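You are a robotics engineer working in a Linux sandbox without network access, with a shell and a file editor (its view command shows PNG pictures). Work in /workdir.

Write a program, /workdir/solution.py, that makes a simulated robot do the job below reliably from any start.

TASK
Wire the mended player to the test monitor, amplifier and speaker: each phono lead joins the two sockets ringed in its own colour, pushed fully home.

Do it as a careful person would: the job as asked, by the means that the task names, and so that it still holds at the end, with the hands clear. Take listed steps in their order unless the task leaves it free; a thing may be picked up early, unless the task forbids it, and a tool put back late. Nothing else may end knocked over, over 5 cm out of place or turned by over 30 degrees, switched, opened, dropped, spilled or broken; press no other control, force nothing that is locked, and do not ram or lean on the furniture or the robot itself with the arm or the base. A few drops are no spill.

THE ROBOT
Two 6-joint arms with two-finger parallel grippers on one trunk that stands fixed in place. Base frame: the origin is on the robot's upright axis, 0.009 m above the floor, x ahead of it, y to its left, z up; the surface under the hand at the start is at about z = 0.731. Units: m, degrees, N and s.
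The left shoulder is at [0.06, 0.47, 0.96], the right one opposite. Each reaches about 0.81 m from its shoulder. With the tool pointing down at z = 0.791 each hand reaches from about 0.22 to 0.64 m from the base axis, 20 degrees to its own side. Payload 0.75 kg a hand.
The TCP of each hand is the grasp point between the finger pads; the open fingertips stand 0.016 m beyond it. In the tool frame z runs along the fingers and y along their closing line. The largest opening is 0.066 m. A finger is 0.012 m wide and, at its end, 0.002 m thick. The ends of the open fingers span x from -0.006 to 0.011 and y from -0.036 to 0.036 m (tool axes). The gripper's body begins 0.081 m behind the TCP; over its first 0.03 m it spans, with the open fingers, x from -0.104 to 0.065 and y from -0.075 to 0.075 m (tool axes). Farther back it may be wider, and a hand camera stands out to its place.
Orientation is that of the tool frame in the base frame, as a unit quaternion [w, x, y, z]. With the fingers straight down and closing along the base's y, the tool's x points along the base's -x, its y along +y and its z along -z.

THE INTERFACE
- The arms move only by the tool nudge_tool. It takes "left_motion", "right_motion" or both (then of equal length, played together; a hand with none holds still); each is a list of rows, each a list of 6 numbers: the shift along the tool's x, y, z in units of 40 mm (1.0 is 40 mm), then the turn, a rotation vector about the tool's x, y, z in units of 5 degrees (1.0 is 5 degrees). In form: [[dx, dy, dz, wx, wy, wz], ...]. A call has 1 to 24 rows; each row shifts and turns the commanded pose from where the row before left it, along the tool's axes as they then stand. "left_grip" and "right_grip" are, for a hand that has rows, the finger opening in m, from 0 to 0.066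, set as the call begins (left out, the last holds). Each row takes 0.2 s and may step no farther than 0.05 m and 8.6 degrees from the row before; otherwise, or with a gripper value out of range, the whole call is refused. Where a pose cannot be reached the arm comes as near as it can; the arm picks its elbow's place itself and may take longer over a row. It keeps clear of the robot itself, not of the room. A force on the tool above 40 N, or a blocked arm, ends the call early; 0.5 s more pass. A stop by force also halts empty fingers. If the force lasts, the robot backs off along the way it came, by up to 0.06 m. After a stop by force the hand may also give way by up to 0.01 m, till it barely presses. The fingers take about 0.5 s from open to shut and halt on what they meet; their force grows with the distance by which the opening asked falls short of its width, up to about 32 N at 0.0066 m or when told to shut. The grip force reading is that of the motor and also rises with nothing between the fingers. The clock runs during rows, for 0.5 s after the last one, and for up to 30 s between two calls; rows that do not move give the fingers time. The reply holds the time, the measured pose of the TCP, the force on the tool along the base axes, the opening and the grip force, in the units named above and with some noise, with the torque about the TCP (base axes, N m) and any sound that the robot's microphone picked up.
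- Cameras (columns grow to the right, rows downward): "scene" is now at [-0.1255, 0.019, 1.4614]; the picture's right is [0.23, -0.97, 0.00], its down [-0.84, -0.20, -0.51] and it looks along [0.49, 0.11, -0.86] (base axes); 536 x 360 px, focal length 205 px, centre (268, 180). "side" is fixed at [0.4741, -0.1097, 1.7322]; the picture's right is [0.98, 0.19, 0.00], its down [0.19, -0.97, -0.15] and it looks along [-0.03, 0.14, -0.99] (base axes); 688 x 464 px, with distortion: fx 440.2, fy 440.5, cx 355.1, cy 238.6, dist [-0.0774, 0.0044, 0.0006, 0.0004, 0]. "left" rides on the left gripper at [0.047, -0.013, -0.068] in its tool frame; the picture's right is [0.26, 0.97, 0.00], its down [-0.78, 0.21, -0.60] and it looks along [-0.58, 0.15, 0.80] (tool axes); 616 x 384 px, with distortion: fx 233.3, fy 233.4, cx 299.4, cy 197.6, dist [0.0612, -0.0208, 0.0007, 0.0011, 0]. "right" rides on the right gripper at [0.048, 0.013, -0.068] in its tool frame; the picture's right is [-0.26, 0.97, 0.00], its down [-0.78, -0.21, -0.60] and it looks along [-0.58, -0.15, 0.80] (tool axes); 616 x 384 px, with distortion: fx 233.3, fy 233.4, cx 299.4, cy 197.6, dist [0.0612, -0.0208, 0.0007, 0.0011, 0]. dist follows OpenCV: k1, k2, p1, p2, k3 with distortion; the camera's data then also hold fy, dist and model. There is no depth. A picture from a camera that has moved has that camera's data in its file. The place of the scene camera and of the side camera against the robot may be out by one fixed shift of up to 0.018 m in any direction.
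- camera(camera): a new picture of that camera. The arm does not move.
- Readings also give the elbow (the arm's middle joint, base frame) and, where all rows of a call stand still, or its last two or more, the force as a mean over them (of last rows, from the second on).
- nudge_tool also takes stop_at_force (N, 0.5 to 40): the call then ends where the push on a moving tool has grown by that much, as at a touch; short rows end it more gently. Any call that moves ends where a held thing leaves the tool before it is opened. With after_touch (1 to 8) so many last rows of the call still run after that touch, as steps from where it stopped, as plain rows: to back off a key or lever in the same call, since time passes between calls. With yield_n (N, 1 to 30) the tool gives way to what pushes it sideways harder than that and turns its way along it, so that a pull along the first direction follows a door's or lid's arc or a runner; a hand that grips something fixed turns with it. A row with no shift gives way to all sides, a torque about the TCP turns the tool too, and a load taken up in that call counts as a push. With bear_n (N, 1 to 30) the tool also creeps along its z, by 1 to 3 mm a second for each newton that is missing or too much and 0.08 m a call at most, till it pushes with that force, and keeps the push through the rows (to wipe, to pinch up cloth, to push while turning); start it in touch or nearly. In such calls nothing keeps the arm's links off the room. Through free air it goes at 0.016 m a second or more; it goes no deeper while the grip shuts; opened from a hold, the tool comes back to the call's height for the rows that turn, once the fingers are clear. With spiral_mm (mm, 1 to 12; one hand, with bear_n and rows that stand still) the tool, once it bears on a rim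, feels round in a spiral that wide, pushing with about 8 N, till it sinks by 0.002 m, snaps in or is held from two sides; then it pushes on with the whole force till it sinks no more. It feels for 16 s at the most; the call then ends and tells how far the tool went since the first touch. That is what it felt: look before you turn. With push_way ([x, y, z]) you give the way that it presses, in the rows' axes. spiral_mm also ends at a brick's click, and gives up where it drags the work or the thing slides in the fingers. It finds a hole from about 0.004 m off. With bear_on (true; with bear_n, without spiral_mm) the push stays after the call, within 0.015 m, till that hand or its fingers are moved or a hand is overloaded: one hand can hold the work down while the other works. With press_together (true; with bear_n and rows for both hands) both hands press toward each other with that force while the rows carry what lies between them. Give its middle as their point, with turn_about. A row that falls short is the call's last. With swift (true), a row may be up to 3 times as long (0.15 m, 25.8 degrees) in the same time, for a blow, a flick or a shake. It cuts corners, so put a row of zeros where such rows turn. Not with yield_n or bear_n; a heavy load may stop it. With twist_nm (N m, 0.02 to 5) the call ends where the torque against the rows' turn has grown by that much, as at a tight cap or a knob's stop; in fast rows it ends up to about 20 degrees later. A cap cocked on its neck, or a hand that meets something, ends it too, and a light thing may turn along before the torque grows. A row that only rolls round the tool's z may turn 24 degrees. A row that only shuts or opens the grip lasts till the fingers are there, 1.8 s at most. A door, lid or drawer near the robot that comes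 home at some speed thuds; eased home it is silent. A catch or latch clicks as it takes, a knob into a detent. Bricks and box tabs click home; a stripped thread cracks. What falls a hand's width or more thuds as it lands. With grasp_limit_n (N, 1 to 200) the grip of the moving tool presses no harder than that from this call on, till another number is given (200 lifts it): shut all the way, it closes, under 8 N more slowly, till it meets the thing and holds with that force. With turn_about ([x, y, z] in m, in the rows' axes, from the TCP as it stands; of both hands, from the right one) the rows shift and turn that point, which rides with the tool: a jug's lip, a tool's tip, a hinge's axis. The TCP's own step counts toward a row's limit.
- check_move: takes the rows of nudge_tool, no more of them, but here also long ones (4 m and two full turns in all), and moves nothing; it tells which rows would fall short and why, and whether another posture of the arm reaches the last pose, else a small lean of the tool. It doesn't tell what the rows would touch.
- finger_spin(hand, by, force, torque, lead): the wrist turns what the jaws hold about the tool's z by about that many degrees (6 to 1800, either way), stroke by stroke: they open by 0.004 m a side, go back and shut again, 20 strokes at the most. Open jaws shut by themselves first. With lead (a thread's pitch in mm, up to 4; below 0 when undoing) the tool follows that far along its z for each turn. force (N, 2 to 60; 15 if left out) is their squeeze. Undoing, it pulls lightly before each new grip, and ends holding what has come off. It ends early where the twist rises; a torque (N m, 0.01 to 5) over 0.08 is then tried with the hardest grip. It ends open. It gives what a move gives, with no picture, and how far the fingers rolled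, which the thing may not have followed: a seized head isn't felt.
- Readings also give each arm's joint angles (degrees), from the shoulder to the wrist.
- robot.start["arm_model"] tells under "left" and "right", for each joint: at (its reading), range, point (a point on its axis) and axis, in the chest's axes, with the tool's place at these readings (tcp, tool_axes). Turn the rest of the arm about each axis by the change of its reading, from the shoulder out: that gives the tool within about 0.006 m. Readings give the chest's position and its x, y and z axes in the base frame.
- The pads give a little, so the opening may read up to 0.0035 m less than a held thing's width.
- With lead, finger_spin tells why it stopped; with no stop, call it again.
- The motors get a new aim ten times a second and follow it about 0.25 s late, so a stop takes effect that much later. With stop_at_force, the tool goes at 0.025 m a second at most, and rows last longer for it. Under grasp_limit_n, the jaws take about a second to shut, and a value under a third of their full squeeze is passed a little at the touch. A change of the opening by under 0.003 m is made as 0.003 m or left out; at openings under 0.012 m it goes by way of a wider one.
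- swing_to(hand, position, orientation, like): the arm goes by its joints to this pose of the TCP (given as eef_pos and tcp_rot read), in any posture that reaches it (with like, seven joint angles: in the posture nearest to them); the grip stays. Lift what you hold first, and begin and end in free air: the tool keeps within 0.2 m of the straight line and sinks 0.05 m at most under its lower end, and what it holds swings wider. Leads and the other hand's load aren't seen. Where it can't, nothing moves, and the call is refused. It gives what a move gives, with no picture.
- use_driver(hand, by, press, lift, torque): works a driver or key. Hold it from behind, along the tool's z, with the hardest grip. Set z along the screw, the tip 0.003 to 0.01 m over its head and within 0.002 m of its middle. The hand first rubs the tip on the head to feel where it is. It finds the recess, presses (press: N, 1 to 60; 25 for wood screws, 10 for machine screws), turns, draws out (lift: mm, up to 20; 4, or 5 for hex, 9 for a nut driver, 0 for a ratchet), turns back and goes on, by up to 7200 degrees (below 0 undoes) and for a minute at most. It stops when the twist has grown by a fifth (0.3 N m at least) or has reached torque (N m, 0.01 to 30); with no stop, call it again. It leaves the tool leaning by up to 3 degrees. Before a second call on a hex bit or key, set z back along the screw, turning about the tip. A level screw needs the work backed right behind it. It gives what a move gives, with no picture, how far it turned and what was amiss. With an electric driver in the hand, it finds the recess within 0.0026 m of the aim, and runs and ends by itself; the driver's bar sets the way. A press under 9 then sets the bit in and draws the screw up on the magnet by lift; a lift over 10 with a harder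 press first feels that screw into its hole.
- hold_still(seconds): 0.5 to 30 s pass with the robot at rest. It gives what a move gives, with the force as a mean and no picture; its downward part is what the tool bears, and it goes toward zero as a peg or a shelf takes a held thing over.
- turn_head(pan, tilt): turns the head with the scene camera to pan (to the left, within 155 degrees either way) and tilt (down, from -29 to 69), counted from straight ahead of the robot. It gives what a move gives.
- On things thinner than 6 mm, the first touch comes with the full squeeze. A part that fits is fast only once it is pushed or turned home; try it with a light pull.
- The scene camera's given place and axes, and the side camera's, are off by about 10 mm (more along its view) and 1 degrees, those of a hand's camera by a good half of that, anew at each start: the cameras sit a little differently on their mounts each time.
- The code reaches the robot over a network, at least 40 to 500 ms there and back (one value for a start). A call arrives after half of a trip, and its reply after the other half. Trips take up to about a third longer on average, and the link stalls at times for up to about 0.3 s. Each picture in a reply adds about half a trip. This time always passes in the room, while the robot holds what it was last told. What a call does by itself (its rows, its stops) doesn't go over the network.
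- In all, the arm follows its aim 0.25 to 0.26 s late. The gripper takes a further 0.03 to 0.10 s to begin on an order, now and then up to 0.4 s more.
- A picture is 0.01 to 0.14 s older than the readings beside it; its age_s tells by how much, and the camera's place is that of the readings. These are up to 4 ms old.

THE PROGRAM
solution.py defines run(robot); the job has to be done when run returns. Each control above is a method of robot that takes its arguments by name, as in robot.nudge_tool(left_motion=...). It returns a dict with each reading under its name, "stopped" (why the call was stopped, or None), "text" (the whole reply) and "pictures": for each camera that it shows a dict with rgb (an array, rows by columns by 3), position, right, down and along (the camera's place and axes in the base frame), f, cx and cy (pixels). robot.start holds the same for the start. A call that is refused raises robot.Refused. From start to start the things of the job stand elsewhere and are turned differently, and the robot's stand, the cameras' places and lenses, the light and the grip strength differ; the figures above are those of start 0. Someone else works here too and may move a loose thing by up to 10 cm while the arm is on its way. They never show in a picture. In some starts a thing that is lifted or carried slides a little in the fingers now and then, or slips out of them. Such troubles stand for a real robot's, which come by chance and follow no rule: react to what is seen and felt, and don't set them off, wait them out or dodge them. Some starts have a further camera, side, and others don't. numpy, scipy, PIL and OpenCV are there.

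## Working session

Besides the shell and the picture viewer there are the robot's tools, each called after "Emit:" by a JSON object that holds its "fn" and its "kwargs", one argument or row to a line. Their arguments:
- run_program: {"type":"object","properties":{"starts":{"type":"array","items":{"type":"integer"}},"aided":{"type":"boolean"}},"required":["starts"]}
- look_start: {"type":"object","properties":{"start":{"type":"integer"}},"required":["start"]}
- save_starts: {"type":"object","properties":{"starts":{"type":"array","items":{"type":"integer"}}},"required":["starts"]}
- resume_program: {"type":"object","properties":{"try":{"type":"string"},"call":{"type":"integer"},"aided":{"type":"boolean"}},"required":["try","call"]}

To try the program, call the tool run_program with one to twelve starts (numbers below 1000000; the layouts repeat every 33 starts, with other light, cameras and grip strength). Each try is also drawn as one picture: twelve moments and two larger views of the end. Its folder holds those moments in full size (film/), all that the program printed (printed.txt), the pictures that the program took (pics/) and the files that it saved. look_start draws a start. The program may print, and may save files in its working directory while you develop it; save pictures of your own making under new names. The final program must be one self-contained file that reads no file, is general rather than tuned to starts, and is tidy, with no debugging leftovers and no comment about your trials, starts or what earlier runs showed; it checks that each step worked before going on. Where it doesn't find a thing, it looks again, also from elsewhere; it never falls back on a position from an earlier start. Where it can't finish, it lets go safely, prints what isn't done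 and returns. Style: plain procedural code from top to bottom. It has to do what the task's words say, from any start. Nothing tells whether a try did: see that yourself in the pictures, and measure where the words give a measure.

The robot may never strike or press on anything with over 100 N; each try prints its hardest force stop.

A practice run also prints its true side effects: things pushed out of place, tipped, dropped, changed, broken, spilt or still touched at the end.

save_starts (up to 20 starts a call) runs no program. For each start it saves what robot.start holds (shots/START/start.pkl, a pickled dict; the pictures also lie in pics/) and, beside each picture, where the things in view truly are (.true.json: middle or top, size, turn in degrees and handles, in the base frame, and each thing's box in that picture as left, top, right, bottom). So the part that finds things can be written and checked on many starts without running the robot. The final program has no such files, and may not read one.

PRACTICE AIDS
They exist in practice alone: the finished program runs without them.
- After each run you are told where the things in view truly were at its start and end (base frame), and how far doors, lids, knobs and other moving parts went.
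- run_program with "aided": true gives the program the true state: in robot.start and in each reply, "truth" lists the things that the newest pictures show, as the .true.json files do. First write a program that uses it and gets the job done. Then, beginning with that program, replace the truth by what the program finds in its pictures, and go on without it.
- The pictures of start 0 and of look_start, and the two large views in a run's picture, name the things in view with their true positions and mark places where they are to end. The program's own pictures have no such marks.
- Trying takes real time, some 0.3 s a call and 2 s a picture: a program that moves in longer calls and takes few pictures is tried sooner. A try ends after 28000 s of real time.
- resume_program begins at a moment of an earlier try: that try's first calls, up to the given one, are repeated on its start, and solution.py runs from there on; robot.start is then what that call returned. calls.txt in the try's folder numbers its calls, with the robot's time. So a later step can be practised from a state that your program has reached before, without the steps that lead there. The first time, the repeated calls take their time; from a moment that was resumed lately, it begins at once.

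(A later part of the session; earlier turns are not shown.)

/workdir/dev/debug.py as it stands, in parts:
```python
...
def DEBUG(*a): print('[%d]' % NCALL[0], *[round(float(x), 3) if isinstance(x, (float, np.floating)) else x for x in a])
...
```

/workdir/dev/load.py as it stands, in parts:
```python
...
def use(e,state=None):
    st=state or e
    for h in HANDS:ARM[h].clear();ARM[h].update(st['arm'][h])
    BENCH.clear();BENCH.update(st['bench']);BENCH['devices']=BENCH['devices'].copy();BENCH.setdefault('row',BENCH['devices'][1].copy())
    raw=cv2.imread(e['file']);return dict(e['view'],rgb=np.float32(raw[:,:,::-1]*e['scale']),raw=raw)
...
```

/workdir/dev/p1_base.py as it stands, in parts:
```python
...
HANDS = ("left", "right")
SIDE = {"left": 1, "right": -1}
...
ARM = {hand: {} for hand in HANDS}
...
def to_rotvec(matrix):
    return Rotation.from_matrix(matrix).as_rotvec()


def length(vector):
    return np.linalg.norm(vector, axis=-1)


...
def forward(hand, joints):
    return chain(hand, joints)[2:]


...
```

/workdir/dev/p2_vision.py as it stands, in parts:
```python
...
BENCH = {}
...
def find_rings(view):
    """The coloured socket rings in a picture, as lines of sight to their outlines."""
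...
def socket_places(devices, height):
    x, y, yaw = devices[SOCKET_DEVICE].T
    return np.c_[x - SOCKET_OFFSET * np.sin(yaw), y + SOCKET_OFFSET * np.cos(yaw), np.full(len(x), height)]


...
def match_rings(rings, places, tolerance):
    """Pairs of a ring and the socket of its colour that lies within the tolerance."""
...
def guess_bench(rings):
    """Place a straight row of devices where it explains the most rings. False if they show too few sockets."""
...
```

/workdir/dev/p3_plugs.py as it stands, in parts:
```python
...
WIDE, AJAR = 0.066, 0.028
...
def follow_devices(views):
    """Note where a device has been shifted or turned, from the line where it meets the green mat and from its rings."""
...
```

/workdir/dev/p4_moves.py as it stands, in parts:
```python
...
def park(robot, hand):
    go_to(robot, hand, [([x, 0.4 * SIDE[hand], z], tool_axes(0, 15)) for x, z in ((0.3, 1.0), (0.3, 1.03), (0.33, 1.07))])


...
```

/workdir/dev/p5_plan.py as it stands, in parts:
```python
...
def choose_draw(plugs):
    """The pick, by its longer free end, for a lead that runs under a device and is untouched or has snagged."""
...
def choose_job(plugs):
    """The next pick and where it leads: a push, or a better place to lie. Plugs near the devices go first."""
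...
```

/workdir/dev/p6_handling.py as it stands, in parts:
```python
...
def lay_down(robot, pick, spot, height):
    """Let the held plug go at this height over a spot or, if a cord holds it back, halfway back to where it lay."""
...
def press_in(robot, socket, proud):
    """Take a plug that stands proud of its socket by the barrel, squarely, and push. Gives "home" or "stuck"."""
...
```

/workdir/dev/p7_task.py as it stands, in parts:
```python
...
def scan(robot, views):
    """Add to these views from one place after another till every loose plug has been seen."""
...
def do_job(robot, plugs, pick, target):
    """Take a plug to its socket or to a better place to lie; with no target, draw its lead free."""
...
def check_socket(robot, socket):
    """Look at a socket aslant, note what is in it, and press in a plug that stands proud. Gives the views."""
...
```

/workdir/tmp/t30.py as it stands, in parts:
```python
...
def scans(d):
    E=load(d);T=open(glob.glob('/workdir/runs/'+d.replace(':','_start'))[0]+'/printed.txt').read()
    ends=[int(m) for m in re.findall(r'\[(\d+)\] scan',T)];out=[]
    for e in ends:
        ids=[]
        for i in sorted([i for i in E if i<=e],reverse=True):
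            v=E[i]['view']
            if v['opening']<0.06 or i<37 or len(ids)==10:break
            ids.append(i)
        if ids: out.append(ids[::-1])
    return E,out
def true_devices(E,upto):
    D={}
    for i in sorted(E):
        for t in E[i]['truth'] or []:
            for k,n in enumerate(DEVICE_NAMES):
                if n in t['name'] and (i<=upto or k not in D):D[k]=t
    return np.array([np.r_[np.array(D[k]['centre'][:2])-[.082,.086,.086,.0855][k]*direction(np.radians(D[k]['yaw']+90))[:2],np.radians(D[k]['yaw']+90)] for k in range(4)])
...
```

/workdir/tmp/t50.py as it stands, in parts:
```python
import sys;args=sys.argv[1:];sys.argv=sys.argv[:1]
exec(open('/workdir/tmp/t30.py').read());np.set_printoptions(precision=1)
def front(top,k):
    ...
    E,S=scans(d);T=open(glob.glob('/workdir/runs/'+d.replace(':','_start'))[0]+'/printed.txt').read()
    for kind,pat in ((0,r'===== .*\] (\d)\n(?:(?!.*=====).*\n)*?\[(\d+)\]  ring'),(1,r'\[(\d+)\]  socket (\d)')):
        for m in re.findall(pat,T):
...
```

```bash
cd /workdir && cat > tmp/t51.py <<'E'
import sys;args=sys.argv[1:];sys.argv=sys.argv[:1]
exec(open('/workdir/tmp/t30.py').read());np.set_printoptions(precision=1)
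SEAT=lambda s:''
for d in args:
    E,S=scans(d);T=open(glob.glob('/workdir/runs/'+d.replace(':','_start'))[0]+'/printed.txt').read()
    ids=sorted(E)[:6];V=[use(E[i],E[sorted(E)[6]]) for i in ids]
    for h in HANDS:ARM[h]['errors']=np.zeros(12)
    rings=[r for v in V for r in find_rings(v)];print(d,guess_bench(rings),len({s for _,s in match_rings(rings,socket_places(BENCH['devices'],BENCH['height']),0.08)}),end=' ')
    D=E[S[0][0]]['bench']['devices'].copy();off=D-true_devices(E,40);off[:,2]=0
    ev=[(ids[-1],ids) for ids in S]+[(int(c),[int(c)]) for c in re.findall(r'\[(\d+)\]  socket',T)]+[(int(c),[int(c)]) for c in re.findall(r'\[(\d+)\]  ring.*\] \d+ \d+\n',T)]
    worst=[];t0=time.time();out=[]
    for c,ids in sorted(ev):
        V=[use(E[i],E[c]) for i in ids];BENCH['devices']=D;old=D.copy();follow_devices(V)
        err=(D-true_devices(E,c)-off)*[1000,1000,57.3];worst.append(abs(err).max(0))
        for k in range(4):
            if (old[k]!=D[k]).any():out.append('%d:%d%s'%(c,k,err[k].round().astype(int)))
    print('%.2fs'%((time.time()-t0)/len(ev)),np.median(worst,0),np.max(worst,0),re.sub(r'\[ +','[',re.sub(' +',' ',' '.join(out))))
E
(python3 tmp/t51.py 013:4 013:7 013:11 013:13 013:10 > tmp/o1 2>&1 & python3 tmp/t51.py 013:21 013:29 013:14 013:6 013:31 > tmp/o2 2>&1; wait; tail -n 12 tmp/o1 tmp/o2)
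```

```text
==> tmp/o1 <==
013:4 True 8 0.20s [15.   9.4  0.8] [15.  10.   3.1] 46:0[0 -8 3] 46:1[-6 -8 2] 46:2[-10 -8 1] 46:3[-15 0 0] 99:0[-4 -9 0] 141:3[-15 -8 0] 658:3[-13 -10 1]
013:7 True 8 0.21s [7.  1.1 1.2] [11.7 10.6  5. ] 103:1[1 -1 0] 653:1[2 -1 0] 789:3[2 -1 1] 1033:2[5 0 0]
013:11 True 8 0.20s [2.  0.9 1. ] [2.  1.9 1. ] 130:1[-1 -2 1] 480:1[0 -1 1]
013:13 True 8 0.21s [2.  4.1 2.9] [5.6 4.4 2.9] 167:2[1 1 0] 341:3[0 4 2] 571:3[-6 4 0] 637:3[-1 4 0] 670:2[1 1 1]
013:10 True 8 0.18s [2.  0.  1.4] [2.  2.5 1.4] 

==> tmp/o2 <==
013:21 True 8 0.22s [ 1.2 16.1  1.7] [ 2.  16.1  2. ] 132:2[0 1 -2] 498:2[1 0 0] 934:1[0 16 0]
013:29 True 8 0.18s [3.4 1.7 1.2] [ 5.2 15.4  4.4] 181:2[2 0 0] 223:3[-1 2 -1]
013:14 True 8 0.20s [4.5 2.5 1.1] [4.5 2.5 1.3] 358:0[-4 3 0]
013:6 True 8 0.16s [8. 6. 1.] [8.  6.  1.1] 46:0[-8 0 1] 144:1[-2 4 1] 339:1[-3 5 0]
013:31 True 8 0.19s [1.  1.  0.8] [2.  1.  0.8] 
```

```bash
cd /workdir && cat > dev/mock.py <<'E'
# smoke test: ideal arms, nearest logged picture. mock.py RUN:START scanNo
import sys;args=sys.argv[1:];sys.argv=sys.argv[:1]
exec(open('/workdir/tmp/t30.py').read());np.set_printoptions(precision=1)
SEAT=lambda s:'';DEBUG=lambda *a:print(*a) if str(a[0]).startswith(('scan','=====','FAIL','route',' search',' regrip')) else 0
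exec([l for l in open('/workdir/dev/debug.py') if l.startswith('def describe')][0])
E,S=scans(args[0]);ids=S[int(args[1])];VS=[use(E[i],E[ids[-1]]) for i in ids]
class Mock:
    Refused=KeyError;w={h:WIDE for h in HANDS};n=0;low=0
    def hold_still(s,**k):return s.nudge_tool()
    def nudge_tool(s,**k):
        r=dict(text='',stopped=None);s.n+=1
        for h in HANDS:
            if h+'_grip' in k:s.w[h]=max(k[h+'_grip'],0.011)
            q=ARM[h]['aim'];p,a=forward(h,q)
            r.update({h+'_eef_pos':p,h+'_tcp_rot':np.roll(Rotation.from_matrix(a).as_quat(),1),h+'_force':[0,0,0],h+'_gripper_width':s.w[h],h+'_joint angles':np.insert(np.degrees(q*np.where([1,0,0,1,0,1],-SIDE[h],1)),2,0)})
        return r
def take_picture(robot,hand):return dict(min(VS,key=lambda v:length(v['tcp']-ARM[hand]['tcp'])+0.1*length(to_rotvec(v['axes'].T@ARM[hand]['axes']))+(v['hand']!=hand)))
R=Mock();t0=time.time();plugs=scan(R,[]);print(time.time()-t0,R.n)
draw=choose_draw(plugs)
if draw:
    for p in plugs:p['awkward']=True
    do_job(R,plugs,draw,None);print(R.n)
    for p in plugs:p['awkward']=False
pick,target=choose_job(plugs);pick['plug']['awkward']=True;do_job(R,plugs,pick,target);print(R.n)
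R.w[pick['hand']]=0.011;ARM[pick['hand']].update(snagged=True,opening=0.011);lay_down(R,pick,None,0.02)
print(press_in(R,6,0.003));check_socket(R,7);park(R,'left');park(R,'right');print(np.degrees(ARM['right']['aim']),R.n,time.time()-t0)
E
python3 dev/mock.py 013:16 0 2>&1 | cut -c1-200 & python3 dev/mock.py 013:14 -2 > tmp/o2 2>&1; wait; cut -c1-200 tmp/o2
```

```text
scan 8 of 8 b(323,-33,118) r(414,-47,106) r(457,-35,106) w(447,142,-96 u0.26) b(284,-54,118) y(331,70,-89) y(287,70,-89) w(491,137,-97 c0.3 u0.16)
7.308369159698486 15
===== left 0/0/0 c0.0 q[-40  46  77   0  57  56] ('white', [447.0, 142.0], -96) -> DRAW
46
===== left 35/30/0 c0.8 q[-33  35 108 -72  20  99] ('white', [447.0, 142.0], -96) -> left 35/None/0 c0.6 q[-50  46  77  43  44 -83] 2
FAILED push
79
 regrip 11.0
home
[ 19.7 -28.9 130.2  -5.3  66.6  22. ] 115 15.13178277015686
 search white [430.2  46.1 759. ] [0.5 0.6 0.7] 7.0 0.8645833333333334 [0.11, 0.05, 0.08]
scan 1 of 1 w(430,46,51 c0.7 A)
8.202760934829712 15
===== right 43/-20/0 c1.2 q[ 61  51  78 -59  23  80] ('white', [430.0, 46.0], 51) -> right 43/0/0 c0.0 q[ 67  47  90 -77  25 105] ('white', [369.0, 30.0], 30)
27
stuck
[ 20.5 -28.8 130.6  -5.9  63.9  19.8] 37 22.3162624835968
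```

Emit:
{"fn": "run_program", "kwargs": {
  "starts": [11,14,16,21,12,15,17,18,20,22,23,24],
  "aided": true
}}

```text
start 11: the program ran to its end; ended at 1670 s after 913 calls; force stops 0; side effects: none; picture: runs/014_start11/film.png
truly, at the start (base frame, m): yellow phono lead middle [0.495, 0.077, 0.735]; yellow phono plug middle [0.431, -0.046, 0.738], turned -20.0 degrees; yellow phono plug middle [0.473, -0.06, 0.738], turned -20.0 degrees; white phono lead middle [0.412, 0.253, 0.735]; white phono plug middle [0.4, 0.114, 0.738], turned -175.0 degrees; white phono plug middle [0.443, 0.117, 0.738], turned 0.0 degrees; red phono lead middle [0.396, -0.292, 0.735]; red phono plug middle [0.42, -0.156, 0.738], turned -22.0 degrees; red phono plug middle [0.462, -0.17, 0.738], turned 167.0 degrees; blue phono lead middle [0.436, -0.214, 0.739]; blue phono plug middle [0.337, -0.119, 0.738], turned -143.0 degrees; blue phono plug middle [0.373, -0.094, 0.738], turned -145.0 degrees; mended player middle [0.595, 0.052, 0.767], turned -85.0 degrees; test monitor middle [0.572, 0.281, 0.829], turned -85.0 degrees; test amplifier middle [0.615, -0.202, 0.776], turned -85.0 degrees
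truly, at the end (base frame, m): yellow phono lead middle [0.437, 0.112, 0.754]; yellow phono plug middle [0.486, 0.119, 0.768], turned 95.0 degrees; yellow phono plug middle [0.474, 0.238, 0.768], turned -87.0 degrees; white phono lead middle [0.387, -0.053, 0.746]; white phono plug middle [0.493, 0.029, 0.768], turned -39.0 degrees; white phono plug middle [0.505, -0.141, 0.768], turned 92.0 degrees; red phono lead middle [0.375, -0.131, 0.746]; red phono plug middle [0.498, -0.031, 0.768], turned 107.0 degrees; red phono plug middle [0.51, -0.201, 0.768], turned 99.0 degrees; blue phono lead middle [0.462, -0.361, 0.752]; blue phono plug middle [0.525, -0.39, 0.768], turned -79.0 degrees; blue phono plug middle [0.517, -0.281, 0.768], turned 98.0 degrees; test monitor middle [0.572, 0.281, 0.829], turned -85.0 degrees; test speaker middle [0.629, -0.392, 0.834], turned -85.0 degrees; blue cloth middle [0.481, 0.664, 0.753], its own corners [[0.614, 0.626, 0.733], [0.563, 0.697, 0.733], [0.412, 0.721, 0.733], [0.357, 0.573, 0.754]], 28% lying open; test amplifier middle [0.616, -0.202, 0.776], turned -85.0 degrees

start 14: the program ran to its end; ended at 1497 s after 774 calls; force stops 0; side effects: none; picture: runs/014_start14/film.png
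truly, at the start (base frame, m): yellow phono lead middle [0.381, 0.159, 0.736]; yellow phono plug middle [0.284, 0.06, 0.739], turned -36.0 degrees; yellow phono plug middle [0.32, 0.034, 0.739], turned -39.0 degrees; white phono lead middle [0.463, 0.116, 0.736]; white phono plug middle [0.41, -0.013, 0.739], turned 167.0 degrees; white phono plug middle [0.452, -0.023, 0.739], turned 167.0 degrees; red phono lead middle [0.409, -0.268, 0.737]; red phono plug middle [0.363, -0.14, 0.739], turned -168.0 degrees; red phono plug middle [0.406, -0.132, 0.739], turned -158.0 degrees; blue phono lead middle [0.346, -0.369, 0.736]; blue phono plug middle [0.332, -0.23, 0.739], turned 177.0 degrees; blue phono plug middle [0.376, -0.233, 0.739], turned 177.0 degrees; test speaker middle [0.534, -0.413, 0.835], turned -94.0 degrees; test amplifier middle [0.566, -0.223, 0.777], turned -95.0 degrees; mended player middle [0.589, 0.031, 0.768], turned -95.0 degrees; test monitor middle [0.585, 0.263, 0.83], turned -95.0 degrees
truly, at the end (base frame, m): yellow phono lead middle [0.413, 0.232, 0.765]; yellow phono plug middle [0.472, 0.257, 0.769], turned 80.0 degrees; yellow phono plug middle [0.493, 0.115, 0.769], turned 82.0 degrees; white phono lead middle [0.445, -0.008, 0.756]; white phono plug middle [0.485, 0.025, 0.769], turned -95.0 degrees; white phono plug middle [0.468, -0.144, 0.769], turned 83.0 degrees; red phono lead middle [0.411, -0.199, 0.761]; red phono plug middle [0.48, -0.035, 0.769], turned 87.0 degrees; red phono plug middle [0.463, -0.204, 0.769], turned -99.0 degrees; blue phono lead middle [0.376, -0.355, 0.75]; blue phono plug middle [0.455, -0.284, 0.77], turned 73.0 degrees; blue phono plug middle [0.432, -0.394, 0.769], turned -101.0 degrees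; test speaker middle [0.534, -0.413, 0.835], turned -94.0 degrees; test monitor middle [0.578, 0.272, 0.83], turned -101.0 degrees; test amplifier middle [0.566, -0.223, 0.777], turned -95.0 degrees

start 16: the program ran to its end; ended at 1192 s after 693 calls; force stops 0; side effects: none; picture: runs/014_start16/film.png
truly, at the start (base frame, m): yellow phono lead middle [0.309, 0.202, 0.749]; yellow phono plug middle [0.287, 0.065, 0.753], turned -1.0 degrees; yellow phono plug middle [0.331, 0.065, 0.753], turned -4.0 degrees; white phono lead middle [0.484, 0.27, 0.749]; white phono plug middle [0.446, 0.136, 0.753], turned 174.0 degrees; white phono plug middle [0.49, 0.131, 0.753], turned 174.0 degrees; red phono lead middle [0.47, -0.173, 0.749]; red phono plug middle [0.412, -0.047, 0.753], turned 14.0 degrees; red phono plug middle [0.454, -0.035, 0.753], turned -161.0 degrees; blue phono lead middle [0.364, -0.164, 0.749]; blue phono plug middle [0.281, -0.052, 0.753], turned -152.0 degrees; blue phono plug middle [0.32, -0.032, 0.753], turned -152.0 degrees; test monitor middle [0.591, 0.336, 0.844], turned -86.0 degrees; mended player middle [0.611, 0.107, 0.781], turned -86.0 degrees; test amplifier middle [0.63, -0.147, 0.79], turned -86.0 degrees; test speaker middle [0.642, -0.337, 0.848], turned -86.0 degrees
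truly, at the end (base frame, m): yellow phono lead middle [0.369, 0.235, 0.76]; yellow phono plug middle [0.503, 0.176, 0.783], turned -81.0 degrees; yellow phono plug middle [0.492, 0.294, 0.783], turned 51.0 degrees; white phono lead middle [0.401, 0.023, 0.766]; white phono plug middle [0.52, -0.087, 0.783], turned 95.0 degrees; white phono plug middle [0.509, 0.086, 0.783], turned 93.0 degrees; red phono lead middle [0.45, -0.133, 0.769]; red phono plug middle [0.514, 0.026, 0.782], turned 94.0 degrees; red phono plug middle [0.525, -0.146, 0.783], turned 96.0 degrees; blue phono lead middle [0.45, -0.245, 0.772]; blue phono plug middle [0.539, -0.333, 0.782], turned -89.0 degrees; blue phono plug middle [0.532, -0.226, 0.783], turned -70.0 degrees; test monitor middle [0.591, 0.336, 0.843], turned -86.0 degrees; test speaker middle [0.643, -0.336, 0.848], turned -86.0 degrees; blue cloth middle [0.502, 0.72, 0.768], its own corners [[0.635, 0.681, 0.747], [0.585, 0.753, 0.747], [0.434, 0.778, 0.747], [0.378, 0.631, 0.769]], 28% lying open

start 21: the program ran to its end; ended at 2121 s after 1077 calls; force stops 0; side effects: none; picture: runs/014_start21/film.png
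truly, at the start (base frame, m): yellow phono lead middle [0.213, 0.086, 0.749]; yellow phono plug middle [0.254, -0.047, 0.752], turned 25.0 degrees; yellow phono plug middle [0.293, -0.028, 0.752], turned 22.0 degrees; white phono lead middle [0.386, 0.167, 0.749]; white phono plug middle [0.364, 0.039, 0.752], turned 164.0 degrees; white phono plug middle [0.406, 0.026, 0.752], turned -19.0 degrees; red phono lead middle [0.414, -0.234, 0.749]; red phono plug middle [0.337, -0.118, 0.752], turned 24.0 degrees; red phono plug middle [0.377, -0.1, 0.752], turned -152.0 degrees; blue phono lead middle [0.223, -0.31, 0.749]; blue phono plug middle [0.254, -0.174, 0.752], turned 159.0 degrees; blue phono plug middle [0.294, -0.19, 0.752], turned 159.0 degrees; test amplifier middle [0.525, -0.221, 0.79], turned -94.0 degrees; test speaker middle [0.487, -0.43, 0.847], turned -107.0 degrees; test monitor middle [0.532, 0.267, 0.842], turned -92.0 degrees; mended player middle [0.541, 0.034, 0.78], turned -94.0 degrees
truly, at the end (base frame, m): yellow phono lead middle [0.329, 0.219, 0.761]; yellow phono plug middle [0.429, 0.236, 0.782], turned 88.0 degrees; yellow phono plug middle [0.443, 0.123, 0.782], turned -89.0 degrees; white phono lead middle [0.317, -0.012, 0.767]; white phono plug middle [0.437, 0.032, 0.782], turned 81.0 degrees; white phono plug middle [0.415, -0.118, 0.782], turned 75.0 degrees; red phono lead middle [0.32, -0.152, 0.77]; red phono plug middle [0.433, -0.028, 0.782], turned -92.0 degrees; red phono plug middle [0.402, -0.176, 0.781], turned 78.0 degrees; blue phono lead middle [0.27, -0.314, 0.758]; blue phono plug middle [0.385, -0.254, 0.782], turned -92.0 degrees; blue phono plug middle [0.403, -0.395, 0.782], turned -123.0 degrees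; test speaker middle [0.499, -0.435, 0.847], turned -107.0 degrees; test monitor middle [0.532, 0.267, 0.842], turned -92.0 degrees; test amplifier middle [0.503, -0.209, 0.789], turned -102.0 degrees; blue cloth middle [0.516, 0.656, 0.767], its own corners [[0.642, 0.599, 0.747], [0.602, 0.677, 0.747], [0.456, 0.723, 0.747], [0.38, 0.584, 0.768]], 28% lying open

start 12: the program ran to its end; ended at 2087 s after 1063 calls; force stops 0; side effects: none; picture: runs/014_start12/film.png
truly, at the start (base frame, m): yellow phono lead middle [0.411, 0.028, 0.746]; yellow phono plug middle [0.316, -0.074, 0.75], turned -34.0 degrees; yellow phono plug middle [0.353, -0.099, 0.75], turned -37.0 degrees; white phono lead middle [0.406, 0.192, 0.746]; white phono plug middle [0.369, 0.072, 0.75], turned 151.0 degrees; white phono plug middle [0.407, 0.05, 0.75], turned -30.0 degrees; red phono lead middle [0.411, -0.229, 0.746]; red phono plug middle [0.408, -0.089, 0.75], turned -9.0 degrees; red phono plug middle [0.452, -0.097, 0.75], turned -16.0 degrees; blue phono lead middle [0.385, -0.358, 0.747]; blue phono plug middle [0.353, -0.224, 0.75], turned -175.0 degrees; blue phono plug middle [0.398, -0.217, 0.75], turned 0.0 degrees; test monitor middle [0.551, 0.242, 0.84], turned -90.0 degrees; test amplifier middle [0.582, -0.25, 0.787], turned -89.0 degrees; mended player middle [0.578, 0.005, 0.778], turned -89.0 degrees; test speaker middle [0.571, -0.451, 0.845], turned -94.0 degrees
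truly, at the end (base frame, m): yellow phono lead middle [0.433, 0.102, 0.785]; yellow phono plug middle [0.45, 0.206, 0.78], turned -87.0 degrees; yellow phono plug middle [0.473, 0.078, 0.779], turned 87.0 degrees; white phono lead middle [0.386, -0.033, 0.775]; white phono plug middle [0.475, -0.011, 0.779], turned 91.0 degrees; white phono plug middle [0.477, -0.181, 0.779], turned 89.0 degrees; red phono lead middle [0.394, -0.179, 0.769]; red phono plug middle [0.478, -0.241, 0.779], turned -133.0 degrees; red phono plug middle [0.476, -0.072, 0.78], turned 91.0 degrees; blue phono lead middle [0.352, -0.374, 0.762]; blue phono plug middle [0.468, -0.433, 0.78], turned -58.0 degrees; blue phono plug middle [0.479, -0.321, 0.779], turned -90.0 degrees; test speaker middle [0.571, -0.451, 0.845], turned -94.0 degrees; test monitor middle [0.551, 0.242, 0.84], turned -90.0 degrees; test amplifier middle [0.583, -0.249, 0.787], turned -89.0 degrees; blue cloth middle [0.503, 0.623, 0.765], its own corners [[0.634, 0.577, 0.744], [0.587, 0.651, 0.744], [0.438, 0.685, 0.744], [0.373, 0.54, 0.766]], 28% lying open

start 15: the program ran to its end; ended at 1186 s after 659 calls; force stops 0; side effects: none; picture: runs/014_start15/film.png
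truly, at the start (base frame, m): yellow phono lead middle [0.327, 0.141, 0.738]; yellow phono plug middle [0.369, 0.012, 0.741], turned 19.0 degrees; yellow phono plug middle [0.41, 0.028, 0.741], turned -116.0 degrees; white phono lead middle [0.247, 0.208, 0.737]; white phono plug middle [0.301, 0.079, 0.741], turned -147.0 degrees; white phono plug middle [0.339, 0.102, 0.741], turned 26.0 degrees; red phono lead middle [0.413, -0.206, 0.738]; red phono plug middle [0.397, -0.067, 0.741], turned 11.0 degrees; red phono plug middle [0.443, -0.079, 0.741], turned 21.0 degrees; blue phono lead middle [0.337, -0.201, 0.738]; blue phono plug middle [0.253, -0.09, 0.741], turned -151.0 degrees; blue phono plug middle [0.291, -0.069, 0.741], turned -152.0 degrees; test monitor middle [0.528, 0.338, 0.831], turned -87.0 degrees; mended player middle [0.544, 0.109, 0.769], turned -87.0 degrees; test amplifier middle [0.558, -0.146, 0.778], turned -87.0 degrees; test speaker middle [0.567, -0.336, 0.836], turned -87.0 degrees
truly, at the end (base frame, m): yellow phono lead middle [0.305, 0.21, 0.748]; yellow phono plug middle [0.429, 0.298, 0.77], turned -81.0 degrees; yellow phono plug middle [0.421, 0.159, 0.77], turned 92.0 degrees; white phono lead middle [0.31, -0.012, 0.749]; white phono plug middle [0.45, -0.082, 0.77], turned 79.0 degrees; white phono plug middle [0.434, 0.07, 0.77], turned -74.0 degrees; red phono lead middle [0.414, -0.132, 0.764]; red phono plug middle [0.442, 0.011, 0.77], turned -84.0 degrees; red phono plug middle [0.454, -0.142, 0.77], turned -83.0 degrees; blue phono lead middle [0.339, -0.273, 0.75]; blue phono plug middle [0.463, -0.33, 0.77], turned 98.0 degrees; blue phono plug middle [0.458, -0.222, 0.77], turned 99.0 degrees; test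 monitor middle [0.528, 0.338, 0.831], turned -87.0 degrees; test speaker middle [0.567, -0.335, 0.836], turned -87.0 degrees; test amplifier middle [0.559, -0.146, 0.778], turned -87.0 degrees; blue cloth middle [0.447, 0.724, 0.755], its own corners [[0.579, 0.682, 0.735], [0.53, 0.755, 0.735], [0.38, 0.783, 0.735], [0.32, 0.636, 0.757]], 28% lying open

start 17: the program did not end by itself; ended at 934 s after 426 calls; force stops 0; side effects: none; picture: runs/014_start17/film.png
truly, at the start (base frame, m): yellow phono lead middle [0.33, 0.285, 0.751]; yellow phono plug middle [0.369, 0.151, 0.754], turned 89.0 degrees; yellow phono plug middle [0.409, 0.17, 0.754], turned 11.0 degrees; white phono lead middle [0.39, 0.134, 0.75]; white phono plug middle [0.437, 0.003, 0.754], turned -149.0 degrees; white phono plug middle [0.475, 0.024, 0.754], turned 23.0 degrees; red phono lead middle [0.514, -0.342, 0.75]; red phono plug middle [0.495, -0.221, 0.754], turned 22.0 degrees; red phono plug middle [0.535, -0.203, 0.754], turned -154.0 degrees; blue phono lead middle [0.287, -0.191, 0.75]; blue phono plug middle [0.331, -0.059, 0.754], turned 153.0 degrees; blue phono plug middle [0.37, -0.079, 0.754], turned 153.0 degrees; test amplifier middle [0.66, -0.188, 0.791], turned -86.0 degrees; test speaker middle [0.67, -0.378, 0.849], turned -86.0 degrees; test monitor middle [0.625, 0.295, 0.844], turned -86.0 degrees; mended player middle [0.643, 0.066, 0.782], turned -86.0 degrees
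truly, at the end (base frame, m): yellow phono lead middle [0.39, 0.2, 0.75]; yellow phono plug middle [0.458, 0.098, 0.754], turned 58.0 degrees; yellow phono plug middle [0.527, 0.132, 0.754], turned 69.0 degrees; white phono lead middle [0.464, 0.116, 0.761]; white phono plug middle [0.541, 0.048, 0.783], turned -46.0 degrees; white phono plug middle [0.42, 0.019, 0.755], turned -5.0 degrees; red phono lead middle [0.514, -0.342, 0.75]; red phono plug middle [0.495, -0.221, 0.754], turned 22.0 degrees; red phono plug middle [0.535, -0.203, 0.754], turned -154.0 degrees; blue phono lead middle [0.287, -0.191, 0.75]; blue phono plug middle [0.331, -0.059, 0.754], turned 153.0 degrees; blue phono plug middle [0.37, -0.079, 0.754], turned 153.0 degrees; test amplifier middle [0.66, -0.188, 0.791], turned -86.0 degrees; mended player middle [0.645, 0.07, 0.782], turned -86.0 degrees; test speaker middle [0.67, -0.378, 0.849], turned -86.0 degrees; test monitor middle [0.625, 0.295, 0.844], turned -86.0 degrees
1.   1.1] 7.565 [-0.1 -0.1 -0.2] 0.938 0.953 0.364
[173]  look 0 [ 0.1 -0.2 -0.1] 7.471 [-0.  -0.   0.7] 1.0 0.969 0.29
[174]  shut 11.3 [-5.3  5.   2.5] [-1.  -1.5  1. ]
[176]  held [-0.2 -0.2  0.1] [-0.5  0.8 -0.7] 0.905 0.431 1
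[189]  ring [-0.3  0.2  0.4] 47 3
[192]  held [0.  0.2 0.4] [ 0.1 -0.   0.1] 0.81 0.331 1
[194]  ring [-0.1  0.1  0.3] 0
[236]   !! None ['heard: snap']
[238]  pushed 39 6.492 16.159 [-16.   -5.3   1.1] home
[242]  socket 2 no plug TRUE [-0.3  0.3 -0.5] tilt 90
[269]  search red [ 499.4 -233.6  752.2] [-0.3  0.9 -0.1] 3.492 1.0 [0.47, 0.4, 0.05]
[269]  search red [ 569.2 -194.5  788.4] [ 0.5  0.3 -0.8] 2.456 0.458 [0.02, 0.02, 0.05]
[269]  search red [565.5 -26.6 788.4] [ 0.3  0.2 -0.9] 2.209 0.417 [0.0, 0.0, 0.0]
[269]  search red [ 539.8 -216.5  752.2] [-0.4  0.9 -0. ] 1.256 1.0 [0.46, 0.39]
[294] scan 7 of 7 b(337,-68,62) b(376,-90,61) r(499,-233,113 c1.0) y(379,146,-60 c0.1) w(380,-27,-88) y(418,164,-66 c0.2) r(541,-217,-81 c0.8)
[294] ===== left 43/0/0 c0.0 q[-30  33 121  66 -26 -36] ('yellow', [418.0, 164.0], -66) -> left 43/None/0 c0.7 q[ -46   45   83 -120  -36   86] 1
[297]  look 0 [-0.5 -1.  -0.2] 5.967 [-1.  -0.1  6.1] 0.75 0.75 -1.218
[299]  look 0 [-0.5  0.7  0.7] 6.697 [ 0.2  0.1 -0.3] 0.688 0.656 -1.254
[303]  look 0 [-0.5  1.   0.4] 7.069 [ 0.6  0.1 -1.8] 0.625 0.0 -1.304
[304]  shut 11.1 [-1.   1.   4.5] [-1.   1.6 -0. ]
[306]  held [ 0.6 -0.4 -0.4] [0.8 0.5 0.9] 0.714 1.133 7
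[325]  ring [-5.8  4.   0.1] 48 3
[328]  held [ 3.2  0.7 -0.9] [6.6 0.7 5.8] 0.8 1.273 7
[330]  ring [-5.1  4.  -0.4] 0
[369]   !! stopped in row 4 (left hand): the arm was blocked; the commanded pose is now the measured one ['stopped in row 4 (left hand): the arm was blocked; the commanded pose is now the measured one']
[370]  pushed 32 -7.67 25.04 [-1.2  1.4  2.5] stuck
[401]  search yellow [535.  122.  750.7] [-0.9  0.4 -0.1] 6.477 0.802 [0.02, 0.03, 0.0]
[401]  search red [ 499.2 -233.8  752.4] [-0.3  0.9 -0. ] 3.438 0.99 [0.47, 0.38, 0.05]
[401]  search red [ 539.4 -216.8  752.3] [-0.3  0.9 -0.1] 3.372 0.885 [0.46, 0.36, 0.01]
[401]  search red [ 499.2 -233.8  752.4] [-0.3  0.9 -0. ] 3.438 0.99 [0.47, 0.38, 0.05]
[401]  search red [ 574.6 -196.5  785.3] [-0.2 -0.3  0.9] 2.24 0.479 [0.0, 0.0, 0.0]
[401]  search red [562.8 -25.7 785.8] [ 0.5  0.8 -0.5] 1.2 0.453 [0.0, 0.0]
[401]  search red [552.3 -23.5 793.1] [ 0.7  0.6 -0.4] 1.2 0.453 [0.01, 0.0]
[426]  search yellow [534.5 122.2 751.2] [-0.9  0.4 -0.2] 10.117 0.833 [0.02, 0.02, 0.03]

start 18: the program ran to its end; ended at 2146 s after 994 calls; force stops 3, the hardest at 45 N; side effects: none; picture: runs/014_start18/film.png
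truly, at the start (base frame, m): yellow phono lead middle [0.397, 0.182, 0.75]; yellow phono plug middle [0.332, 0.06, 0.752], turned -20.0 degrees; yellow phono plug middle [0.371, 0.045, 0.752], turned -2.0 degrees; white phono lead middle [0.429, 0.106, 0.748]; white phono plug middle [0.456, -0.031, 0.752], turned -159.0 degrees; white phono plug middle [0.497, -0.016, 0.752], turned -159.0 degrees; red phono lead middle [0.49, -0.269, 0.748]; red phono plug middle [0.463, -0.133, 0.752], turned 0.0 degrees; red phono plug middle [0.507, -0.131, 0.752], turned -174.0 degrees; blue phono lead middle [0.28, -0.237, 0.748]; blue phono plug middle [0.303, -0.1, 0.752], turned 162.0 degrees; blue phono plug middle [0.345, -0.114, 0.752], turned 162.0 degrees; test amplifier middle [0.668, -0.154, 0.789], turned -84.0 degrees; mended player middle [0.641, 0.1, 0.78], turned -84.0 degrees; test monitor middle [0.612, 0.328, 0.842], turned -84.0 degrees; test speaker middle [0.686, -0.343, 0.847], turned -84.0 degrees
truly, at the end (base frame, m): yellow phono lead middle [0.437, 0.24, 0.77]; yellow phono plug middle [0.516, 0.282, 0.782], turned 96.0 degrees; yellow phono plug middle [0.526, 0.159, 0.782], turned 95.0 degrees; white phono lead middle [0.422, -0.029, 0.759]; white phono plug middle [0.557, -0.096, 0.781], turned 61.0 degrees; white phono plug middle [0.537, 0.069, 0.781], turned 93.0 degrees; red phono lead middle [0.476, -0.156, 0.77]; red phono plug middle [0.545, 0.009, 0.781], turned -84.0 degrees; red phono plug middle [0.563, -0.155, 0.781], turned -88.0 degrees; blue phono lead middle [0.487, -0.277, 0.772]; blue phono plug middle [0.572, -0.236, 0.781], turned 120.0 degrees; blue phono plug middle [0.584, -0.343, 0.782], turned 97.0 degrees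; test monitor middle [0.612, 0.328, 0.842], turned -84.0 degrees; test speaker middle [0.688, -0.343, 0.847], turned -84.0 degrees; blue cloth middle [0.511, 0.709, 0.767], its own corners [[0.645, 0.674, 0.746], [0.592, 0.744, 0.746], [0.441, 0.765, 0.746], [0.389, 0.615, 0.768]], 28% lying open

start 20: the program ran to its end; ended at 2353 s after 1208 calls; force stops 6, the hardest at 44 N; side effects: none; picture: runs/014_start20/film.png
truly, at the start (base frame, m): yellow phono lead middle [0.375, 0.118, 0.734]; yellow phono plug middle [0.436, 0.025, 0.738], turned 3.0 degrees; yellow phono plug middle [0.48, 0.028, 0.738], turned 3.0 degrees; white phono lead middle [0.403, 0.265, 0.734]; white phono plug middle [0.38, 0.128, 0.738], turned -180.0 degrees; white phono plug middle [0.424, 0.128, 0.738], turned -4.0 degrees; red phono lead middle [0.44, -0.182, 0.735]; red phono plug middle [0.406, -0.046, 0.738], turned 11.0 degrees; red phono plug middle [0.449, -0.045, 0.738], turned -3.0 degrees; blue phono lead middle [0.388, -0.244, 0.734]; blue phono plug middle [0.306, -0.131, 0.738], turned -152.0 degrees; blue phono plug middle [0.345, -0.112, 0.738], turned 12.0 degrees; test amplifier middle [0.614, -0.137, 0.775], turned -85.0 degrees; test monitor middle [0.562, 0.361, 0.828], turned -81.0 degrees; mended player middle [0.593, 0.117, 0.766], turned -85.0 degrees; test speaker middle [0.628, -0.327, 0.833], turned -85.0 degrees
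truly, at the end (base frame, m): yellow phono lead middle [0.333, 0.25, 0.755]; yellow phono plug middle [0.433, 0.243, 0.767], turned -105.0 degrees; yellow phono plug middle [0.462, 0.333, 0.768], turned -88.0 degrees; white phono lead middle [0.375, 0.061, 0.753]; white phono plug middle [0.393, 0.129, 0.754], turned 24.0 degrees; white phono plug middle [0.504, -0.076, 0.767], turned 89.0 degrees; red phono lead middle [0.35, -0.04, 0.759]; red phono plug middle [0.508, -0.136, 0.767], turned -91.0 degrees; red phono plug middle [0.379, 0.102, 0.767], turned -110.0 degrees; blue phono lead middle [0.427, -0.305, 0.758]; blue phono plug middle [0.524, -0.324, 0.768], turned 93.0 degrees; blue phono plug middle [0.516, -0.216, 0.767], turned 103.0 degrees; test monitor middle [0.562, 0.371, 0.828], turned -89.0 degrees; test speaker middle [0.628, -0.326, 0.833], turned -85.0 degrees; mended player middle [0.504, 0.135, 0.766], turned -111.0 degrees

start 22: the program ran to its end; ended at 1154 s after 716 calls; force stops 0; side effects: none; picture: runs/014_start22/film.png
truly, at the start (base frame, m): yellow phono lead middle [0.276, 0.107, 0.733]; yellow phono plug middle [0.341, -0.016, 0.737], turned 36.0 degrees; yellow phono plug middle [0.377, 0.01, 0.737], turned 33.0 degrees; white phono lead middle [0.382, 0.238, 0.733]; white phono plug middle [0.395, 0.099, 0.737], turned -164.0 degrees; white phono plug middle [0.438, 0.11, 0.737], turned 11.0 degrees; red phono lead middle [0.433, -0.179, 0.734]; red phono plug middle [0.447, -0.04, 0.737], turned -15.0 degrees; red phono plug middle [0.49, -0.052, 0.737], turned -15.0 degrees; blue phono lead middle [0.36, -0.191, 0.735]; blue phono plug middle [0.26, -0.106, 0.737], turned 31.0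 degrees; blue phono plug middle [0.285, -0.065, 0.737], turned 39.0 degrees; test amplifier middle [0.646, -0.178, 0.774], turned -85.0 degrees; test monitor middle [0.587, 0.312, 0.827], turned -81.0 degrees; test speaker middle [0.651, -0.371, 0.832], turned -85.0 degrees; mended player middle [0.625, 0.076, 0.765], turned -85.0 degrees
truly, at the end (base frame, m): yellow phono lead middle [0.38, 0.183, 0.751]; yellow phono plug middle [0.493, 0.26, 0.767], turned 83.0 degrees; yellow phono plug middle [0.517, 0.143, 0.767], turned -86.0 degrees; white phono lead middle [0.509, -0.007, 0.762]; white phono plug middle [0.536, -0.118, 0.767], turned -83.0 degrees; white phono plug middle [0.523, 0.054, 0.767], turned 93.0 degrees; red phono lead middle [0.441, -0.152, 0.76]; red phono plug middle [0.528, -0.007, 0.767], turned -83.0 degrees; red phono plug middle [0.541, -0.178, 0.766], turned -93.0 degrees; blue phono lead middle [0.448, -0.31, 0.758]; blue phono plug middle [0.548, -0.369, 0.767], turned 96.0 degrees; blue phono plug middle [0.548, -0.257, 0.766], turned 93.0 degrees; test monitor middle [0.587, 0.312, 0.827], turned -80.0 degrees; test speaker middle [0.652, -0.37, 0.832], turned -85.0 degrees; blue cloth middle [0.512, 0.688, 0.752], its own corners [[0.645, 0.65, 0.731], [0.595, 0.722, 0.731], [0.444, 0.746, 0.731], [0.388, 0.598, 0.753]], 28% lying open

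start 23: the program ran to its end; ended at 1694 s after 925 calls; force stops 0; side effects: none; picture: runs/014_start23/film.png
truly, at the start (base frame, m): yellow phono lead middle [0.396, 0.147, 0.739]; yellow phono plug middle [0.401, 0.022, 0.741], turned -12.0 degrees; yellow phono plug middle [0.444, 0.013, 0.741], turned -12.0 degrees; white phono lead middle [0.381, 0.279, 0.737]; white phono plug middle [0.422, 0.146, 0.741], turned -152.0 degrees; white phono plug middle [0.461, 0.165, 0.741], turned 22.0 degrees; red phono lead middle [0.477, -0.213, 0.737]; red phono plug middle [0.477, -0.074, 0.741], turned -12.0 degrees; red phono plug middle [0.52, -0.081, 0.741], turned 172.0 degrees; blue phono lead middle [0.456, -0.307, 0.738]; blue phono plug middle [0.438, -0.169, 0.741], turned 178.0 degrees; blue phono plug middle [0.483, -0.17, 0.741], turned -2.0 degrees; test amplifier middle [0.657, -0.131, 0.778], turned -84.0 degrees; test monitor middle [0.581, 0.373, 0.831], turned -68.0 degrees; mended player middle [0.632, 0.123, 0.769], turned -84.0 degrees; test speaker middle [0.673, -0.32, 0.836], turned -84.0 degrees
truly, at the end (base frame, m): yellow phono lead middle [0.416, 0.167, 0.753]; yellow phono plug middle [0.522, 0.192, 0.77], turned 89.0 degrees; yellow phono plug middle [0.501, 0.302, 0.77], turned 108.0 degrees; white phono lead middle [0.438, 0.028, 0.758]; white phono plug middle [0.546, -0.071, 0.77], turned -89.0 degrees; white phono plug middle [0.53, 0.102, 0.77], turned -88.0 degrees; red phono lead middle [0.491, -0.061, 0.765]; red phono plug middle [0.552, -0.131, 0.77], turned -106.0 degrees; red phono plug middle [0.536, 0.044, 0.771], turned -26.0 degrees; blue phono lead middle [0.475, -0.211,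 0.756]; blue phono plug middle [0.57, -0.318, 0.77], turned 116.0 degrees; blue phono plug middle [0.56, -0.211, 0.77], turned -93.0 degrees; test monitor middle [0.581, 0.373, 0.831], turned -68.0 degrees; test speaker middle [0.674, -0.32, 0.836], turned -85.0 degrees

start 24: the program ran to its end; ended at 1659 s after 954 calls; force stops 0; side effects: none; picture: runs/014_start24/film.png
truly, at the start (base frame, m): yellow phono lead middle [0.401, 0.057, 0.743]; yellow phono plug middle [0.374, -0.08, 0.747], turned -4.0 degrees; yellow phono plug middle [0.417, -0.082, 0.747], turned -6.0 degrees; white phono lead middle [0.45, 0.216, 0.744]; white phono plug middle [0.401, 0.083, 0.747], turned 147.0 degrees; white phono plug middle [0.463, 0.077, 0.747], turned 176.0 degrees; red phono lead middle [0.293, -0.187, 0.746]; red phono plug middle [0.294, -0.051, 0.747], turned -11.0 degrees; red phono plug middle [0.338, -0.058, 0.747], turned -101.0 degrees; blue phono lead middle [0.358, -0.275, 0.743]; blue phono plug middle [0.272, -0.164, 0.747], turned -153.0 degrees; blue phono plug middle [0.311, -0.143, 0.747], turned -149.0 degrees; test monitor middle [0.566, 0.265, 0.837], turned -85.0 degrees; mended player middle [0.591, 0.027, 0.775], turned -89.0 degrees; test amplifier middle [0.596, -0.228, 0.784], turned -89.0 degrees; test speaker middle [0.597, -0.418, 0.842], turned -89.0 degrees
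truly, at the end (base frame, m): yellow phono lead middle [0.405, 0.065, 0.766]; yellow phono plug middle [0.474, 0.091, 0.776], turned -90.0 degrees; yellow phono plug middle [0.468, 0.22, 0.776], turned -73.0 degrees; white phono lead middle [0.393, -0.032, 0.754]; white phono plug middle [0.49, -0.16, 0.776], turned 85.0 degrees; white phono plug middle [0.482, 0.001, 0.776], turned -85.0 degrees; red phono lead middle [0.441, -0.135, 0.757]; red phono plug middle [0.491, -0.22, 0.776], turned 95.0 degrees; red phono plug middle [0.487, -0.059, 0.777], turned -84.0 degrees; blue phono lead middle [0.412, -0.319, 0.758]; blue phono plug middle [0.495, -0.408, 0.776], turned 111.0 degrees; blue phono plug middle [0.493, -0.3, 0.776], turned -92.0 degrees; test monitor middle [0.566, 0.265, 0.837], turned -85.0 degrees; test speaker middle [0.599, -0.418, 0.842], turned -89.0 degrees; blue cloth middle [0.517, 0.645, 0.761], its own corners [[0.648, 0.599, 0.741], [0.601, 0.673, 0.741], [0.452, 0.707, 0.741], [0.387, 0.563, 0.763]], 28% lying open; test amplifier middle [0.597, -0.228, 0.784], turned -89.0 degrees
```

```bash
cd /workdir && ls && wc -l dev/p*.py dev/debug.py && ls runs | tail -15 && for s in 11 12 14 15 16 17 18 20 21 22 23 24; do echo -n "$s: "; grep -a "RESULT\|Not done" runs/014_start$s/printed.txt | tail -2 | cut -c1-200 | tr '\n' ' '; echo; done
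```

```text
dev
dev_010
dev_011
dev_013
pics
runs
shots
solution.py
start0
tmp
  192 dev/p1_base.py
  260 dev/p2_vision.py
  337 dev/p3_plugs.py
  183 dev/p4_moves.py
  160 dev/p5_plan.py
  326 dev/p6_handling.py
  206 dev/p7_task.py
   16 dev/pushes.py
   47 dev/debug.py
 1727 total
013_start6
013_start7
013_start8
014_start11
014_start12
014_start14
014_start15
014_start16
014_start17
014_start18
014_start20
014_start21
014_start22
014_start23
014_start24
11: [913] RESULT {7: 'home', 6: 'home', 5: 'home', 3: 'home', 0: 'home', 2: 'home', 1: 'home', 4: 'home'} 
12: [1063] RESULT {7: 'home', 6: 'home', 5: 'home', 1: 'home', 4: 'home', 2: 'home', 0: 'home', 3: 'home'} 
14: [774] RESULT {7: 'home', 5: 'home', 1: 'home', 0: 'home', 2: 'home', 4: 'home', 3: 'home', 6: 'home'} 
15: [659] RESULT {5: 'home', 1: 'home', 6: 'home', 7: 'home', 0: 'home', 2: 'home', 3: 'home', 4: 'home'} 
16: [693] RESULT {5: 'home', 3: 'home', 0: 'home', 6: 'home', 4: 'home', 2: 'home', 1: 'home', 7: 'home'} 
17: 
18: [994] RESULT {2: 'home', 3: 'home', 5: 'home', 4: 'home', 1: 'home', 0: 'home', 6: 'home', 7: 'home'} 
20: [1208] RESULT {5: 'home', 1: 'home', 6: 'home', 7: 'home', 3: 'home', 4: 'home', 2: 'home', 0: 'home'} 
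21: [1077] RESULT {2: 'home', 7: 'home', 5: 'home', 3: 'home', 1: 'home', 4: 'home', 0: 'home', 6: 'home'} 
22: [716] RESULT {5: 'home', 3: 'home', 4: 'home', 0: 'home', 2: 'home', 1: 'home', 7: 'home', 6: 'home'} 
23: [925] RESULT {6: 'home', 0: 'home', 1: 'home', 2: 'home', 5: 'home', 4: 'home', 7: 'home', 3: 'home'} 
24: [954] RESULT {0: 'home', 2: 'home', 6: 'home', 5: 'home', 7: 'home', 4: 'home', 1: 'home', 3: 'home'} 
```

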